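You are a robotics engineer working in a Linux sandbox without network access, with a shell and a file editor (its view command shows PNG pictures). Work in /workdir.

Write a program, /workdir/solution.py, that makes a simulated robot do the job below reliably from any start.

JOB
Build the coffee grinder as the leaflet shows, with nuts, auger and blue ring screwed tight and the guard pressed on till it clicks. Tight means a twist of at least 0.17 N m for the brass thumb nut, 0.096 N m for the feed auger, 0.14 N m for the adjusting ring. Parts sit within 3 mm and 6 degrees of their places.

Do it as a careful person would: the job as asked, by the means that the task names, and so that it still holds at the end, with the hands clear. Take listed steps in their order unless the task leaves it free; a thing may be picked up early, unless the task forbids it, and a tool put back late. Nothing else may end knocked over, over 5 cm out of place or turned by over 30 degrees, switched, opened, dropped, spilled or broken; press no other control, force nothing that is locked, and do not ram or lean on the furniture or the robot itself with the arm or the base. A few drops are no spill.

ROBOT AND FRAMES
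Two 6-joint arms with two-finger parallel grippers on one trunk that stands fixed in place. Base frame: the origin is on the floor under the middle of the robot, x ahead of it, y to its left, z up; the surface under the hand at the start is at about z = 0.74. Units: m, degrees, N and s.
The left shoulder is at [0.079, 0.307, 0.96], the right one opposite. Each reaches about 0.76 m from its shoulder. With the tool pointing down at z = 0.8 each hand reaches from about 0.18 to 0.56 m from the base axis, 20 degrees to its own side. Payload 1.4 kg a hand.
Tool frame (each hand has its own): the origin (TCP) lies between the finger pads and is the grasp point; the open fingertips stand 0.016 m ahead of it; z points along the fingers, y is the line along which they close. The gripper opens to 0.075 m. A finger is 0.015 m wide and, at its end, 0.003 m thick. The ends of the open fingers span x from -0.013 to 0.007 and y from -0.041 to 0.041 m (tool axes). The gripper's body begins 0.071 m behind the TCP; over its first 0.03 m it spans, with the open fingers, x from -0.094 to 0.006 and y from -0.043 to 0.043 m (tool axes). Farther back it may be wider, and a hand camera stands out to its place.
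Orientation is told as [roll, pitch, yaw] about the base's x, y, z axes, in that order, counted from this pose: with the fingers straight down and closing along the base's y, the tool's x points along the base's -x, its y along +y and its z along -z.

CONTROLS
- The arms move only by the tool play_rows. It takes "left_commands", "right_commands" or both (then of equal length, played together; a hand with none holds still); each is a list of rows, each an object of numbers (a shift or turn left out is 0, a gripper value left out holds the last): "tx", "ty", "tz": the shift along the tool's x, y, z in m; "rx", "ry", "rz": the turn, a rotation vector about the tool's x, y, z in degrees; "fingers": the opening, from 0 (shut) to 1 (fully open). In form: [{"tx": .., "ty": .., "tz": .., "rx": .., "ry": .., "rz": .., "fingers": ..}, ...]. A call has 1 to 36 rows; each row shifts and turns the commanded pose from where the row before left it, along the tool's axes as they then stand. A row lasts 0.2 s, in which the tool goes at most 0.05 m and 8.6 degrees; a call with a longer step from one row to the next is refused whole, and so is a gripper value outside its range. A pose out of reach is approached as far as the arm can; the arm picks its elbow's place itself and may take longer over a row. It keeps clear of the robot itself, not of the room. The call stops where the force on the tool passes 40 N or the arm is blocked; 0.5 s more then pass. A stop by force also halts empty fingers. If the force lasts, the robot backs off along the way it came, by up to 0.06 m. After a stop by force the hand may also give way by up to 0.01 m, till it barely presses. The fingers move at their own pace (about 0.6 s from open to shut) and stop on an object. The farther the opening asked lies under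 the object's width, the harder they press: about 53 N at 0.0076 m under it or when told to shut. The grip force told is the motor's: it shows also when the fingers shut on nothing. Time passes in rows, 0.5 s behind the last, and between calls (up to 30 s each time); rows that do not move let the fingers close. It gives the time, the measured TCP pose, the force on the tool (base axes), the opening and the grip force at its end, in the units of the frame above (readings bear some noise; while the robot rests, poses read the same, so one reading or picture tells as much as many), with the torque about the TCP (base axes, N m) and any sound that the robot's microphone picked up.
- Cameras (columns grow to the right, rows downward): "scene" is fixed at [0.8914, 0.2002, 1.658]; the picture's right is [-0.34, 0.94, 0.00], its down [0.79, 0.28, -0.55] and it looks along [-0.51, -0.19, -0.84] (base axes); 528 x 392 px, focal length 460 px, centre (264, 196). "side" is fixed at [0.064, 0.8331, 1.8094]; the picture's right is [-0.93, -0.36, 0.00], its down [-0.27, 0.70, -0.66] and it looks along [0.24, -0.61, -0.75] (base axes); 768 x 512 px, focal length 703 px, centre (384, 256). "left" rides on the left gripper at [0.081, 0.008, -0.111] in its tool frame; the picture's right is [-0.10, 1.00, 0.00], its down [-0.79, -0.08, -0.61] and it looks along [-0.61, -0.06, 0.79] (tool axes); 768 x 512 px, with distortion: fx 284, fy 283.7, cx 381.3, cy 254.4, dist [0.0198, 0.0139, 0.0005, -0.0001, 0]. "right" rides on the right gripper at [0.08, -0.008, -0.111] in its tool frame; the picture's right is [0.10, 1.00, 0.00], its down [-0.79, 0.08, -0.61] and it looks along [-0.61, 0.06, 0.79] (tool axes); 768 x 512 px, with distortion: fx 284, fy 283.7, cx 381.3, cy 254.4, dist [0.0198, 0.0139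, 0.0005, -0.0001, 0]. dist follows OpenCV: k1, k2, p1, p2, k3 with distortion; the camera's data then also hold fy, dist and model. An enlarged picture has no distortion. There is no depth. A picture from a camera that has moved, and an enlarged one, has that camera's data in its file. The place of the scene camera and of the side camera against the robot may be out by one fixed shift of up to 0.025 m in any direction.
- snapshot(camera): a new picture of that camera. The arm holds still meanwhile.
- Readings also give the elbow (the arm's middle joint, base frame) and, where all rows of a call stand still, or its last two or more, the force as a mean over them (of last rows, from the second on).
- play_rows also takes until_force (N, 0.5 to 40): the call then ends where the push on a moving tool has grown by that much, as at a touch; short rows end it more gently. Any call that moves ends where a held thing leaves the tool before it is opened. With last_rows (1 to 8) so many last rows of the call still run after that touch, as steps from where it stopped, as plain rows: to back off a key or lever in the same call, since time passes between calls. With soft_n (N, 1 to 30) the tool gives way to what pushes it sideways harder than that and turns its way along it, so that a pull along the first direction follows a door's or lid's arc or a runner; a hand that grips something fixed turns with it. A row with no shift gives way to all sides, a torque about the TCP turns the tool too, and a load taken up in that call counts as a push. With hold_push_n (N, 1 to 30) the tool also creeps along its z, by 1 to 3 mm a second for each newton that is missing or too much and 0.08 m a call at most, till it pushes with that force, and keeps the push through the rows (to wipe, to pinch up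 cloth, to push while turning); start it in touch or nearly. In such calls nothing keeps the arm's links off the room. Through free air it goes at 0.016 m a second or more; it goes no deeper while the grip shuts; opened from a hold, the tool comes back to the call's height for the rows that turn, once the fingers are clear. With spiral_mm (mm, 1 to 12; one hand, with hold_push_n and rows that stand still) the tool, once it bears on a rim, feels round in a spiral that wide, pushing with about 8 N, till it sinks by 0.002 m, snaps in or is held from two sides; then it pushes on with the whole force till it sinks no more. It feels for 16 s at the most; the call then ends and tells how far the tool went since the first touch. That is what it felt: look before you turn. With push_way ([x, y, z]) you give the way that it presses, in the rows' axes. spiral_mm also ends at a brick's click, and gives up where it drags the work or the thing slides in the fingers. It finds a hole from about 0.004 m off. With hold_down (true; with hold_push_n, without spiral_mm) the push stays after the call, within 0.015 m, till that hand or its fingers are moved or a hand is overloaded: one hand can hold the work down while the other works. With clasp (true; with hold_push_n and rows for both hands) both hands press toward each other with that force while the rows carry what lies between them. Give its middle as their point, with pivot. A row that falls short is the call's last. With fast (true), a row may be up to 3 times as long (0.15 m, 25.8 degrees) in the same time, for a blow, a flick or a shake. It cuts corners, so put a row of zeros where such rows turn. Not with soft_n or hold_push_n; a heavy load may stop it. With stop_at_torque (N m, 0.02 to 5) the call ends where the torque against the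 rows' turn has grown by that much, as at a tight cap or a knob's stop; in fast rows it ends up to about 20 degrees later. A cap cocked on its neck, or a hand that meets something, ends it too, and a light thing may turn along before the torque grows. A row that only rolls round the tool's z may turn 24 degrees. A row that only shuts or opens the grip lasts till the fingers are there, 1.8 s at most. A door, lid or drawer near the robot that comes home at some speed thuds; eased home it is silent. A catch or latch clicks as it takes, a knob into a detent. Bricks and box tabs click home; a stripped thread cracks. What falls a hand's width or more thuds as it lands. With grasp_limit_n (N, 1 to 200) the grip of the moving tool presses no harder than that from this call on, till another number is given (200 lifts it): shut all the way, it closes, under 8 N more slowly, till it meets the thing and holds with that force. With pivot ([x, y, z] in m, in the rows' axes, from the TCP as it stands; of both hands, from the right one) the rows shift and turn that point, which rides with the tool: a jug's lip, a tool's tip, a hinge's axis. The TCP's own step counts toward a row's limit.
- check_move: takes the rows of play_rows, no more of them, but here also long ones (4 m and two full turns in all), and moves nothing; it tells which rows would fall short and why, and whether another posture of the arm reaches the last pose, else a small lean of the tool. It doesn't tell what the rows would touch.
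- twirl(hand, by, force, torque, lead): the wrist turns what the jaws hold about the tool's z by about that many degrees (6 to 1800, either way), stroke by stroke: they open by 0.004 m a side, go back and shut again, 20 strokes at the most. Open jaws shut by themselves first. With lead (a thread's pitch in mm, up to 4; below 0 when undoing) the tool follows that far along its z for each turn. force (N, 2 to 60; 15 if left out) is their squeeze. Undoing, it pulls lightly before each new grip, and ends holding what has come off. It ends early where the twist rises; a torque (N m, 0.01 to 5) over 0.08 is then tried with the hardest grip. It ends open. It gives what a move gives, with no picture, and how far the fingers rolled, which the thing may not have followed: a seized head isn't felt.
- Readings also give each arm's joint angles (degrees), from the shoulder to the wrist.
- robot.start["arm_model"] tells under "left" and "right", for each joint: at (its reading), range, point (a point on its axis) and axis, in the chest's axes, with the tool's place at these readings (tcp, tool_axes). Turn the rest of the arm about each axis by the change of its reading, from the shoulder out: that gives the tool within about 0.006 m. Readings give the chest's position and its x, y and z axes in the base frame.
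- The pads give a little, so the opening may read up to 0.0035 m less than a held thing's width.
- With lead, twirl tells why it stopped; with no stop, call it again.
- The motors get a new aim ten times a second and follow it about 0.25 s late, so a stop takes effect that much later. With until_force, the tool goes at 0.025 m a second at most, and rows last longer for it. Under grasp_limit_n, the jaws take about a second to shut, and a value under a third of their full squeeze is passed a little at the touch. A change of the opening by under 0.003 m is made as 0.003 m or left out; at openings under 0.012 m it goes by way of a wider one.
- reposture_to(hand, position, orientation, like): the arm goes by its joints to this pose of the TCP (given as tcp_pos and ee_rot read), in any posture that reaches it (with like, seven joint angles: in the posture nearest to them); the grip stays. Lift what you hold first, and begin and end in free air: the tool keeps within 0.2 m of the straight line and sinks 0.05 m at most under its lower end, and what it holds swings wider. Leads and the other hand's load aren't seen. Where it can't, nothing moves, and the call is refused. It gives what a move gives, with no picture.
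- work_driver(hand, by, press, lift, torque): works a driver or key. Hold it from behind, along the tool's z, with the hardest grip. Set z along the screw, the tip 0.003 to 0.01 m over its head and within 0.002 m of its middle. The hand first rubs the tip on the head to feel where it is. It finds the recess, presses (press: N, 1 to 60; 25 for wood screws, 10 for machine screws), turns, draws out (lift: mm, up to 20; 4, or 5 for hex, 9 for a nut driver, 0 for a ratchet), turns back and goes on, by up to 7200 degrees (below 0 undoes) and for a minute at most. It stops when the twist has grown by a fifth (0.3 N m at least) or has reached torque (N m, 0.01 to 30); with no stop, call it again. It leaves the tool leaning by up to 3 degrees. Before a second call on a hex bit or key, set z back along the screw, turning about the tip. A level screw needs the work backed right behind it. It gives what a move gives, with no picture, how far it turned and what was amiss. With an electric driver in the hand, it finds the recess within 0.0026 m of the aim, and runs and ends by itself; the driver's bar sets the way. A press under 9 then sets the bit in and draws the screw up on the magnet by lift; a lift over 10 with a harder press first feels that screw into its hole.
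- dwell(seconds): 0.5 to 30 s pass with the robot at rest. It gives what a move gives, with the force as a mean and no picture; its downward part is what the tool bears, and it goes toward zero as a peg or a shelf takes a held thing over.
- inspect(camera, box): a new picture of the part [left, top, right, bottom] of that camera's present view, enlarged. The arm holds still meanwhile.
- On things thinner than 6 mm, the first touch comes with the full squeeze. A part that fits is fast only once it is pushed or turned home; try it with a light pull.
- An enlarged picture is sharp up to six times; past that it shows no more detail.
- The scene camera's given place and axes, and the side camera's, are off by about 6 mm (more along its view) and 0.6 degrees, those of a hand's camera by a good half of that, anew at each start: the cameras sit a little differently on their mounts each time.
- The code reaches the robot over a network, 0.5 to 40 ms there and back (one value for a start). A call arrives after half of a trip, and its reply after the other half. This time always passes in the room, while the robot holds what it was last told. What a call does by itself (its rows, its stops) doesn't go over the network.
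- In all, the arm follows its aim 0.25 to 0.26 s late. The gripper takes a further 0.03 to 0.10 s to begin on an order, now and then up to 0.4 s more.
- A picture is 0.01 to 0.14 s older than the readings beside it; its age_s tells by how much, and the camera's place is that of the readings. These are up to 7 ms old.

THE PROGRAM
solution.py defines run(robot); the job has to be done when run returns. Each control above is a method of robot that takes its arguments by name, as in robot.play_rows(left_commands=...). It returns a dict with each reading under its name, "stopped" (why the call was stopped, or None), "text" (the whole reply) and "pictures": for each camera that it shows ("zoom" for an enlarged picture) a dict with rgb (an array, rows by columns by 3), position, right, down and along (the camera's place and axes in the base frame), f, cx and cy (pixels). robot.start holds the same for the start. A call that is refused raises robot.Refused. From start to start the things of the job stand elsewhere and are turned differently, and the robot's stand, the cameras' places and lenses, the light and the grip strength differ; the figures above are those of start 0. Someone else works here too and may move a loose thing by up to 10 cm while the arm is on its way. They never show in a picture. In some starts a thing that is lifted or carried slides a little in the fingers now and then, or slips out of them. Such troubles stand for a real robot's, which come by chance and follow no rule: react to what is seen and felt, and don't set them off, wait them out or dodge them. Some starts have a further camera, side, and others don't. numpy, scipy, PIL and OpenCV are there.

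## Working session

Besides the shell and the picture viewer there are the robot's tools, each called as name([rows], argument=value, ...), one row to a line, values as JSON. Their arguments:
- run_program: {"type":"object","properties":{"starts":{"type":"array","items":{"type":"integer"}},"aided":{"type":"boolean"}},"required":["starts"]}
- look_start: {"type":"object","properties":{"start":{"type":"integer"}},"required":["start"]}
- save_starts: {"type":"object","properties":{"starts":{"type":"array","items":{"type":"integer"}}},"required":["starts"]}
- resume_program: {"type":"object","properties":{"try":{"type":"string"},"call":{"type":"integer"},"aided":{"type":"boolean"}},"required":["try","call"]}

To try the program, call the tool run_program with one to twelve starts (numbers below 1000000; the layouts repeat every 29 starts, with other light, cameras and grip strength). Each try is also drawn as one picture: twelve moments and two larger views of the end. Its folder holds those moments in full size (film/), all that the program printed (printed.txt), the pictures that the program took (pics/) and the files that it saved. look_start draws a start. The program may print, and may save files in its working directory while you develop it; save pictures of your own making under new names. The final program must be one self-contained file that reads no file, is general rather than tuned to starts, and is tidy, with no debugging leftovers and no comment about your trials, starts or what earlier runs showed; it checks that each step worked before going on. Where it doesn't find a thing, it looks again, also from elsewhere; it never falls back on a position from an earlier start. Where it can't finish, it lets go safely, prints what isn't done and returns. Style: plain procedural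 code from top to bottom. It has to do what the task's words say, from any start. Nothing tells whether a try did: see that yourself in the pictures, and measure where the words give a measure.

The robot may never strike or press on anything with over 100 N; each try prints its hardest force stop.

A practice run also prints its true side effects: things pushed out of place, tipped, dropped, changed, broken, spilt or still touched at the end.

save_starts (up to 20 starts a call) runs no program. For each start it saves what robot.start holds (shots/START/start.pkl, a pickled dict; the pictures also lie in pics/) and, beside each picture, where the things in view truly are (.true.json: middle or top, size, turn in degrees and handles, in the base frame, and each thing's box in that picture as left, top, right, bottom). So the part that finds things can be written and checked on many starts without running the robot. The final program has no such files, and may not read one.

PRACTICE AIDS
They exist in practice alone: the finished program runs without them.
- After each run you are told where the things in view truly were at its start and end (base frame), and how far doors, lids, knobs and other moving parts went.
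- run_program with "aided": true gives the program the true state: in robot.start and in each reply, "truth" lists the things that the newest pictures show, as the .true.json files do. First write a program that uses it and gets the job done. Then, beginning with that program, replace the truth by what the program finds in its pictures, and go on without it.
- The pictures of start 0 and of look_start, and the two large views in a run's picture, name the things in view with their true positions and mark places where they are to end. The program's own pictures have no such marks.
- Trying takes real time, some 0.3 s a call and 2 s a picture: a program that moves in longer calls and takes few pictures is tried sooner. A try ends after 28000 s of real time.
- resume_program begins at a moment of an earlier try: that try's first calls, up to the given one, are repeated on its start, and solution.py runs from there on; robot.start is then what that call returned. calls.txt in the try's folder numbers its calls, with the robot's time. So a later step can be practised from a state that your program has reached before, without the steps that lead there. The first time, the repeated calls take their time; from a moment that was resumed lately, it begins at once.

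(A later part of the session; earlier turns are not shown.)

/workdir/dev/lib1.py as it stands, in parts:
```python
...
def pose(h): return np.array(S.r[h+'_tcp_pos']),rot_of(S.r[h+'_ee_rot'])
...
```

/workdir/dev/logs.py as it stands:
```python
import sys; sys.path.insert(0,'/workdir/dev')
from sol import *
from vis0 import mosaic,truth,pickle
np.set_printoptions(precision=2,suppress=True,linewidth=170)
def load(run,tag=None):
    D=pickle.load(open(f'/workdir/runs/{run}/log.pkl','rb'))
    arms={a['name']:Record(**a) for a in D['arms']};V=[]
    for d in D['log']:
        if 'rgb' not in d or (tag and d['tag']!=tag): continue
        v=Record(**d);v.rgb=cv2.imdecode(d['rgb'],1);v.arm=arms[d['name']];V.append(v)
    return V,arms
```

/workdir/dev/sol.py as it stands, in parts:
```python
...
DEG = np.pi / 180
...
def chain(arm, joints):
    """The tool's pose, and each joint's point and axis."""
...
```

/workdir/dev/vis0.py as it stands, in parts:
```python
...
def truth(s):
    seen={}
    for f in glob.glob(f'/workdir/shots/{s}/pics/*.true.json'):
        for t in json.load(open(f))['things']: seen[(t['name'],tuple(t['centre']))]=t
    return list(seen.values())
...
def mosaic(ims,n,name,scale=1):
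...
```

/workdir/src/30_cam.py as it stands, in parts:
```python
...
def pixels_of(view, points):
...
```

View /workdir/pics/a.png

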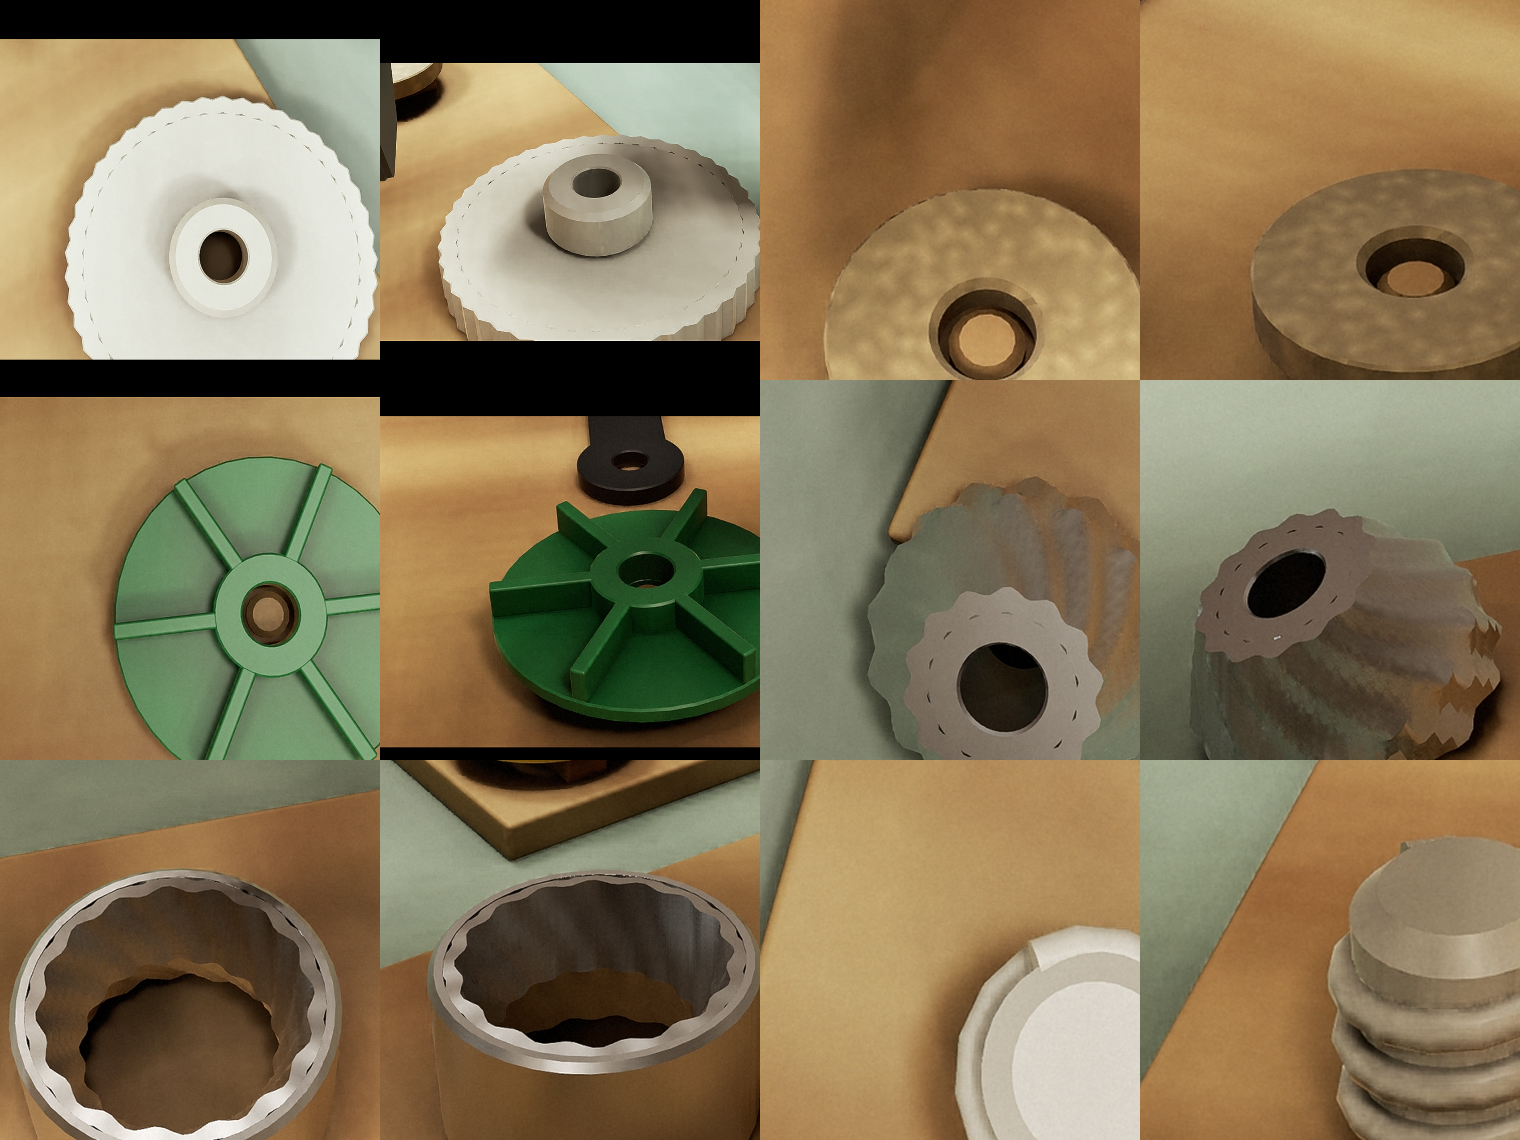

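View /workdir/pics/b.png

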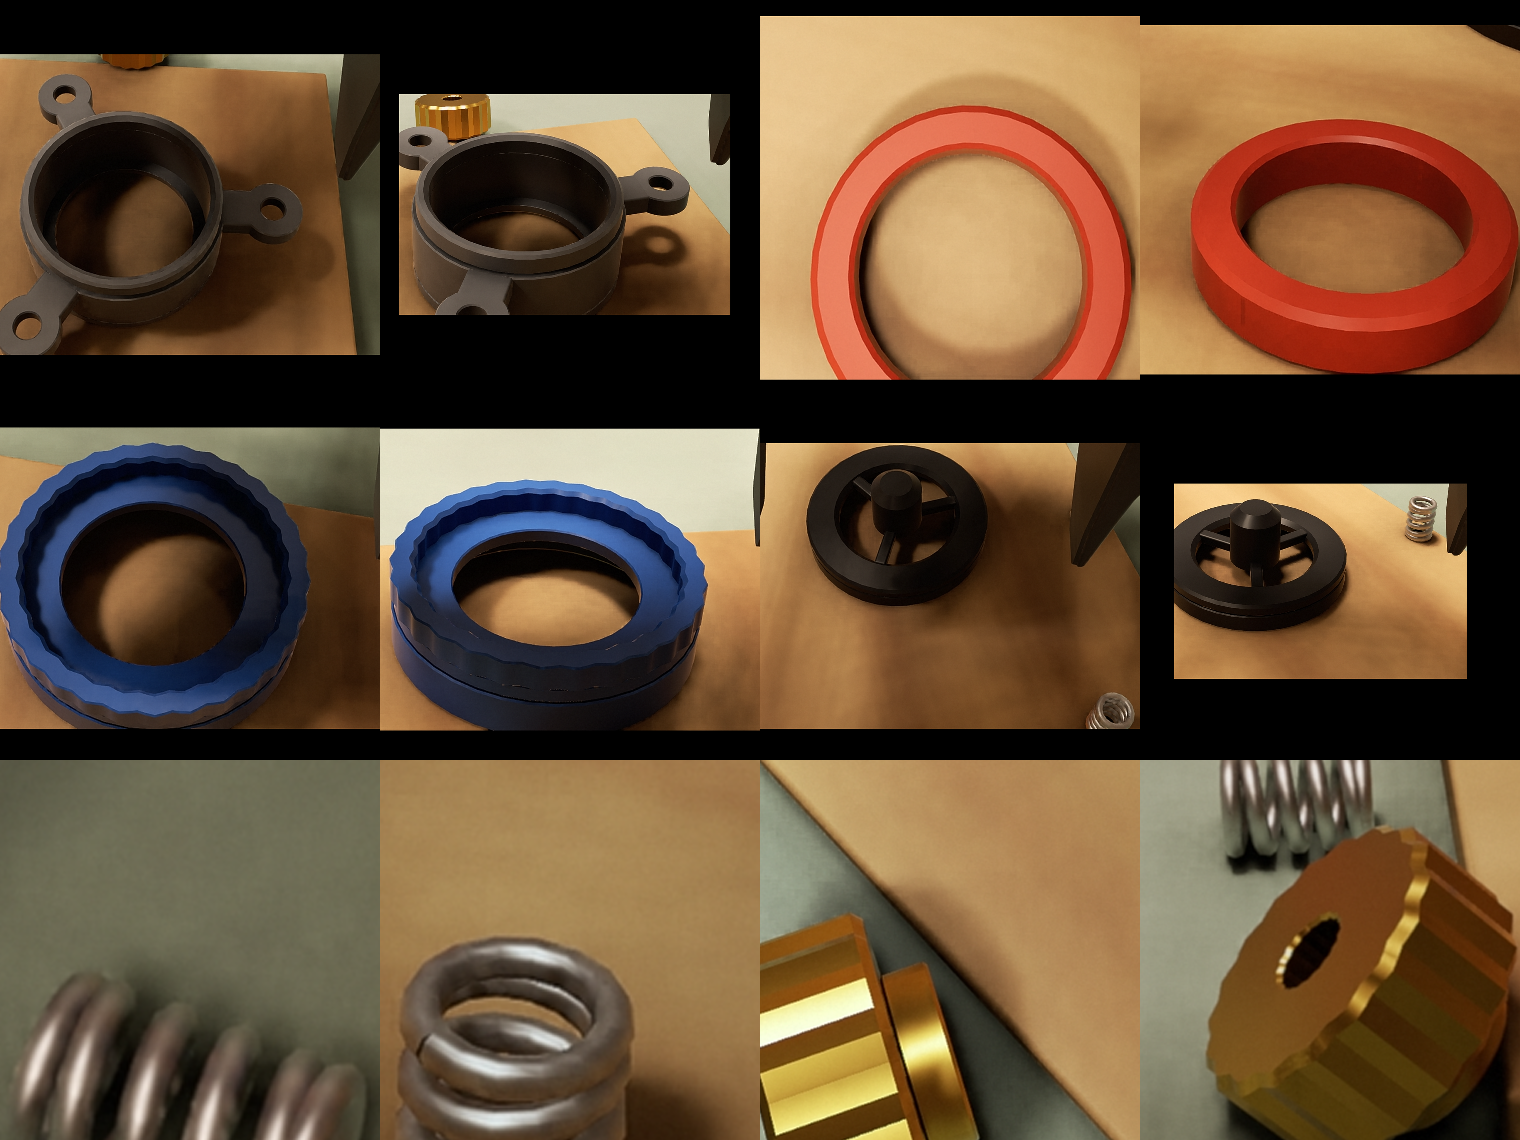

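```bash
cd /workdir
python3 - <<'EOF'
import sys; sys.path.insert(0,'/workdir/dev')
from logs import *
np.set_printoptions(precision=4)
V,A=load('008_start8','fingers')
for v in V[:4]: print(v.f,v.fy,v.cx,v.cy,v.pose[:3,3],v.pose[:3,2],v.joints/DEG)
V,A=load('008_start26')
print([ (i,v.tag) for i,v in enumerate(V)][16:22])
tr=truth(26);ims=[]
for v in (V[3],V[7],V[12],V[16]):
    v.pose=chain(v.arm,v.joints+v.arm.offset)[0]@v.arm.mount
    im=v.rgb.copy()
    for t in tr:
        u=pixels_of(v,t['centre']); 
        if np.abs(u).max()<2000: cv2.drawMarker(im,tuple(np.rint(u).astype(int).tolist()),(255,0,255),cv2.MARKER_CROSS,10)
    ims.append(im[:300])
mosaic(ims,2,'a')
EOF
cat runs/008_start26/pics/0[45][0-9]_zoom.json | head -c 700; tail -5 runs/008_start26/calls.txt
```

```text
284.0 283.7 381.3 254.4 [ 0.3027 -0.0627  0.9861] [ 0.2335  0.0644 -0.9702] [32.8462 54.0999 63.708  82.6268 75.5686 33.1371]
909.2 909.2 388.0 238.1 [ 0.3027 -0.0627  0.9861] [ 0.2335  0.0644 -0.9702] [32.8462 54.0999 63.708  82.628  75.5686 33.1371]
284.0 283.7 381.3 254.4 [ 0.3027 -0.0624  0.9862] [ 0.2315  0.0668 -0.9705] [32.851  54.1248 63.708  82.6081 75.3259 33.1774]
909.2 909.2 388.0 238.1 [ 0.3027 -0.0624  0.9862] [ 0.2314  0.0668 -0.9706] [32.851  54.1299 63.708  82.6081 75.3259 33.1774]
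[(16, 'cal'), (17, 'cal'), (18, 'felt washer'), (19, 'felt washer'), (20, 'felt washer'), (21, 'felt washer')]
{"position": [0.3664, 0.1222, 0.9131], "right": [-0.7234, 0.6902, 0.0193], "down": [0.5214, 0.5277, 0.6707], "along": [0.4528, 0.4952, -0.7415], "f": 1692.0, "cx": 352.9, "cy": 520.3, "age_s": 0.102}{"position": [0.4203, 0.2921, 0.9231], "right": [0.9975, -0.0552, 0.0444], "down": [-0.0706, -0.8304, 0.5526], "along": [0.0064, -0.5544, -0.8322], "f": 1691.0, "cx": 299.6, "cy": 466.5, "age_s": 0.117}{"position": [0.2874, 0.2371, 0.8665], "right": [0.3663, 0.9216, 0.1287], "down": [0.3804, -0.2746, 0.8831], "along": [0.8491, -0.2745, -0.4512], "f": 1692.6, "cx": 287.4, "cy": 562.0, "age_s": 0.09}{"position": [0.2931, 0.1086, 0.8638], "right": [-0.4733, 0.8786, 0.0638], "down": [0.3697, 0.1323, 97 213.3 s play_rows
98 213.3 s inspect
99 218.2 s play_rows
100 218.2 s inspect
101 220.9 s play_rows
```

View /workdir/pics/a.png

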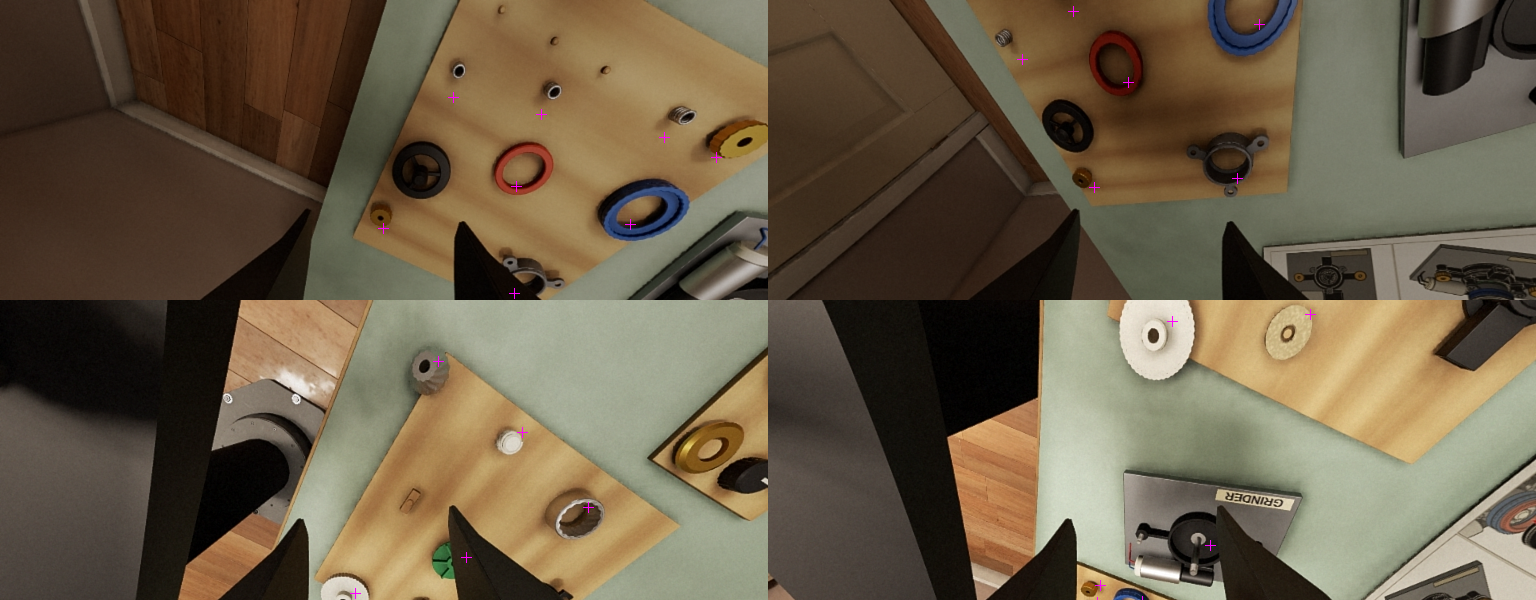

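```bash
cd /workdir && ls -la . src dev runs && cat src/00_head.py src/10_geom.py src/20_arm.py
```

```text
.:
total 60
drwxr-xr-x  8 agent agent  4096 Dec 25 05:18 .
drwxr-xr-x 22 root  root   4096 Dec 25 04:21 ..
drwxr-xr-x  2 agent agent  4096 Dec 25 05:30 dev
drwxr-xr-x  2 agent agent  4096 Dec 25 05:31 pics
drwxr-xr-x 15 agent agent  4096 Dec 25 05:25 runs
drwxr-xr-x 31 agent agent  4096 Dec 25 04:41 shots
-rw-r--r--  1 agent agent 20414 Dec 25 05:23 solution.py
drwxr-xr-x  2 agent agent  4096 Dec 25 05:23 src
drwxr-xr-x  3 agent agent  4096 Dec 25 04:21 start0
-rw-r--r--  1 agent agent   561 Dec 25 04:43 tool_layouts.py

dev:
total 88
drwxr-xr-x 2 agent agent  4096 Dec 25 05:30 .
drwxr-xr-x 8 agent agent  4096 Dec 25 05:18 ..
-rw-r--r-- 1 agent agent  1977 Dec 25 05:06 ba.py
-rw-r--r-- 1 agent agent   318 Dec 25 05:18 build.py
-rw-r--r-- 1 agent agent  2325 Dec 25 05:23 devkit.py
-rw-r--r-- 1 agent agent  2407 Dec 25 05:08 fitk.py
-rw-r--r-- 1 agent agent   342 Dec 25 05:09 fitk2.py
-rw-r--r-- 1 agent agent  2559 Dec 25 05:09 fitk3.py
-rw-r--r-- 1 agent agent  2338 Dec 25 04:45 kin0.py
-rw-r--r-- 1 agent agent  1358 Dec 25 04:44 lib0.py
-rw-r--r-- 1 agent agent  4002 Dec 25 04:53 lib1.py
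-rw-r--r-- 1 agent agent   495 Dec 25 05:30 logs.py
-rw-r--r-- 1 agent agent  1020 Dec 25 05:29 plot.py
-rw-r--r-- 1 agent agent  2293 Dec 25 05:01 sfm.py
-rw-r--r-- 1 agent agent 15168 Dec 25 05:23 sol.py
-rw-r--r-- 1 agent agent  1736 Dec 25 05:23 starts.json
-rw-r--r-- 1 agent agent  1075 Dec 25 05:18 t_cal.py
-rw-r--r-- 1 agent agent  1969 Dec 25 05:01 vis0.py
-rw-r--r-- 1 agent agent  2920 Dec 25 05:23 x1.py

runs:
total 60
drwxr-xr-x 15 agent agent 4096 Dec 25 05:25 .
drwxr-xr-x  8 agent agent 4096 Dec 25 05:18 ..
drwxr-xr-x  4 agent agent 4096 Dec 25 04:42 003_start0
drwxr-xr-x  4 agent agent 4096 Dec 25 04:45 004_start0
drwxr-xr-x  4 agent agent 4096 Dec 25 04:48 005_start0
drwxr-xr-x  4 agent agent 4096 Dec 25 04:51 006_start0
drwxr-xr-x  4 agent agent 4096 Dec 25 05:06 007_start0
drwxr-xr-x  4 agent agent 4096 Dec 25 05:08 007_start23
drwxr-xr-x  4 agent agent 4096 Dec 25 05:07 007_start8
drwxr-xr-x  4 agent agent 4096 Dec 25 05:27 008_start0
drwxr-xr-x  4 agent agent 4096 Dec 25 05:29 008_start13
drwxr-xr-x  4 agent agent 4096 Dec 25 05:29 008_start20
drwxr-xr-x  4 agent agent 4096 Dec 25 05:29 008_start23
drwxr-xr-x  4 agent agent 4096 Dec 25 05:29 008_start26
drwxr-xr-x  4 agent agent 4096 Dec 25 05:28 008_start8

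src:
total 32
drwxr-xr-x 2 agent agent 4096 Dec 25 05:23 .
drwxr-xr-x 8 agent agent 4096 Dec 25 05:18 ..
-rw-r--r-- 1 agent agent  586 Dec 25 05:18 00_head.py
-rw-r--r-- 1 agent agent 1990 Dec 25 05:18 10_geom.py
-rw-r--r-- 1 agent agent 3143 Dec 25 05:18 20_arm.py
-rw-r--r-- 1 agent agent 3415 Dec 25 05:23 25_move.py
-rw-r--r-- 1 agent agent 2001 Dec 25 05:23 30_cam.py
-rw-r--r-- 1 agent agent 4033 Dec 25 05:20 40_calib.py
"""Builds the coffee grinder of the leaflet with two soft arms and their hand cameras."""
from types import SimpleNamespace as Record

import cv2
import numpy as np
from scipy.spatial.transform import Rotation

cv2.setNumThreads(1)

MM = 0.001
DEG = np.pi / 180
UP = np.array([0.0, 0.0, 1.0])
TABLE = 0.74
BOARD = 0.748

JOINTS = [0, 1, 3, 4, 5, 6]
TOOL_DOWN = np.diag([-1.0, 1.0, -1.0])
PLAY = np.array([0.14, 0.04, 0.02, 0.02, 0.07, 0.08]) * DEG
FRICTION = np.array([0.3, 0.8, 0.8, 0.55, 0.5, 0.5]) * DEG

job = Record()


class Failed(Exception):
    """A step did not work out."""


# ---------------------------------------------------------------- geometry

def norm(v):
    return float(np.sqrt(np.dot(v, v)))


def unit(v):
    v = np.asarray(v, float)
    return v / np.maximum(np.sqrt((v * v).sum(-1, keepdims=True)), 1e-12)


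def cross(a, b):
    a, b = np.asarray(a), np.asarray(b)
    return a[..., [1, 2, 0]] * b[..., [2, 0, 1]] - a[..., [2, 0, 1]] * b[..., [1, 2, 0]]


def turn(vector):
    return cv2.Rodrigues(np.asarray(vector, float))[0]


def turn_vector(matrix):
    return Rotation.from_matrix(matrix).as_rotvec()


def wrap(angle, period=2 * np.pi):
    return (angle + period / 2) % period - period / 2


def angle_between(a, b):
    return float(np.arctan2(norm(cross(a, b)), np.dot(a, b)))


def heading(v):
    return float(np.arctan2(v[1], v[0]))


def level(angle):
    return np.array([np.cos(angle), np.sin(angle), 0.0])


def frame(rotation=None, origin=(0, 0, 0)):
    pose = np.eye(4)
    pose[:3, 3] = origin
    if rotation is not None:
        pose[:3, :3] = rotation
    return pose


def inverse(pose):
    return frame(pose[:3, :3].T, -pose[:3, :3].T @ pose[:3, 3])


def carried(pose, points):
    return np.asarray(points) @ pose[:3, :3].T + pose[:3, 3]


def shifted(pose, shift):
    return frame(pose[:3, :3], pose[:3, 3] + shift)


def turned(pose, vector, centre):
    rotation = turn(vector)
    return frame(rotation @ pose[:3, :3], centre + rotation @ (pose[:3, 3] - centre))


def swing(a, b):
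    """The shortest turn that takes direction a to direction b."""
    return unit(cross(a, b)) * angle_between(a, b)


def between(a, b, share):
    rotation = a[:3, :3] @ turn(share * turn_vector(a[:3, :3].T @ b[:3, :3]))
    return frame(rotation, a[:3, 3] + share * (b[:3, 3] - a[:3, 3]))


def tool_pose(position, yaw, lean=0.0, roll=0.0):
    """Fingers down, the camera looking along yaw; lean tips the fingers that way."""
    return frame(turn(UP * yaw) @ turn([0, -lean, 0]) @ turn([roll, 0, 0]) @ TOOL_DOWN, position)


# ---------------------------------------------------------------- the arms' kinematics

def make_arm(name, start):
    model = start["arm_model"][name]
    chest = np.array([0.0, 0.0, round(start["chest position"][2], 2)])
    axes = Rotation.from_matrix(np.array(model["tool_axes"]).T).as_matrix()
    arm = Record(name=name, side=1 if name == "left" else -1, at=np.radians(model["at"])[JOINTS],
                 range=np.radians(model["range"])[JOINTS], points=np.array(model["point"])[JOINTS] + chest,
                 axes=unit(np.array(model["axis"])[JOINTS]), tool=frame(axes, model["tcp"] + chest),
                 offset=np.zeros(6), play=np.zeros(6), fingers=1.0, held=None)
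    arm.told_mount = inverse(arm.tool) @ told_camera(start["pictures"][name])
    arm.mount = arm.told_mount.copy()
    arm.joints = arm.at.copy()
    arm.command = arm.tool.copy()
    arm.aim = arm.at.copy()
    return arm


def told_camera(picture):
    axes = np.stack([picture["right"], picture["down"], picture["along"]], 1)
    return frame(Rotation.from_matrix(axes).as_matrix(), picture["position"])


def chain(arm, joints):
    """The tool's pose, and each joint's point and axis."""
    rotation, shift = np.eye(3), np.zeros(3)
    points, axes = np.empty((6, 3)), np.empty((6, 3))
    for k in range(6):
        points[k], axes[k] = rotation @ arm.points[k] + shift, rotation @ arm.axes[k]
        rotation = rotation @ turn(arm.axes[k] * (joints[k] - arm.at[k]))
        shift = points[k] - rotation @ arm.points[k]
    return frame(rotation, shift) @ arm.tool, points, axes


def jacobian(point, points, axes):
    return np.vstack([cross(axes, point - points).T, axes.T])


def pose_error(goal, pose):
    rotation = cv2.Rodrigues(goal[:3, :3] @ pose[:3, :3].T)[0][:, 0]
    return np.concatenate([goal[:3, 3] - pose[:3, 3], rotation])


def joints_for(arm, goal, seed):
    """The joint angles near seed that give the pose, or None."""
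    joints, weight = seed.copy(), np.array([1, 1, 1, 0.2, 0.2, 0.2])
    for _ in range(25):
        pose, points, axes = chain(arm, joints)
        error = pose_error(goal, pose) * weight
        if norm(error) < 1e-5:
            return joints
        slope = jacobian(pose[:3, 3], points, axes) * weight[:, None]
        step = np.linalg.solve(slope.T @ slope + 1e-6 * np.eye(6), slope.T @ error)
        joints += step * min(1.0, 0.5 / np.abs(step).max())
    return None


def track_joints(arm, told, angles, turn_noise):
    """Merges the read pose and the read joint angles, and follows the play in the gears."""
    pose, points, axes = chain(arm, angles)
    weight = 1 / np.array([0.1 * MM] * 3 + [turn_noise] * 3 + [0.05 * DEG] * 6)
    slope = np.vstack([jacobian(pose[:3, 3], points, axes), np.eye(6)]) * weight[:, None]
    error = np.concatenate([pose_error(told, pose), np.zeros(6)]) * weight
    joints = angles + np.linalg.lstsq(slope, error, rcond=None)[0]
    arm.play = np.clip(arm.play + joints - arm.joints, -PLAY, PLAY)
    arm.joints = joints


def true_joints(arm):
    return arm.joints - arm.play + arm.offset


def hand_pose(arm):
    return chain(arm, true_joints(arm))[0]
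```

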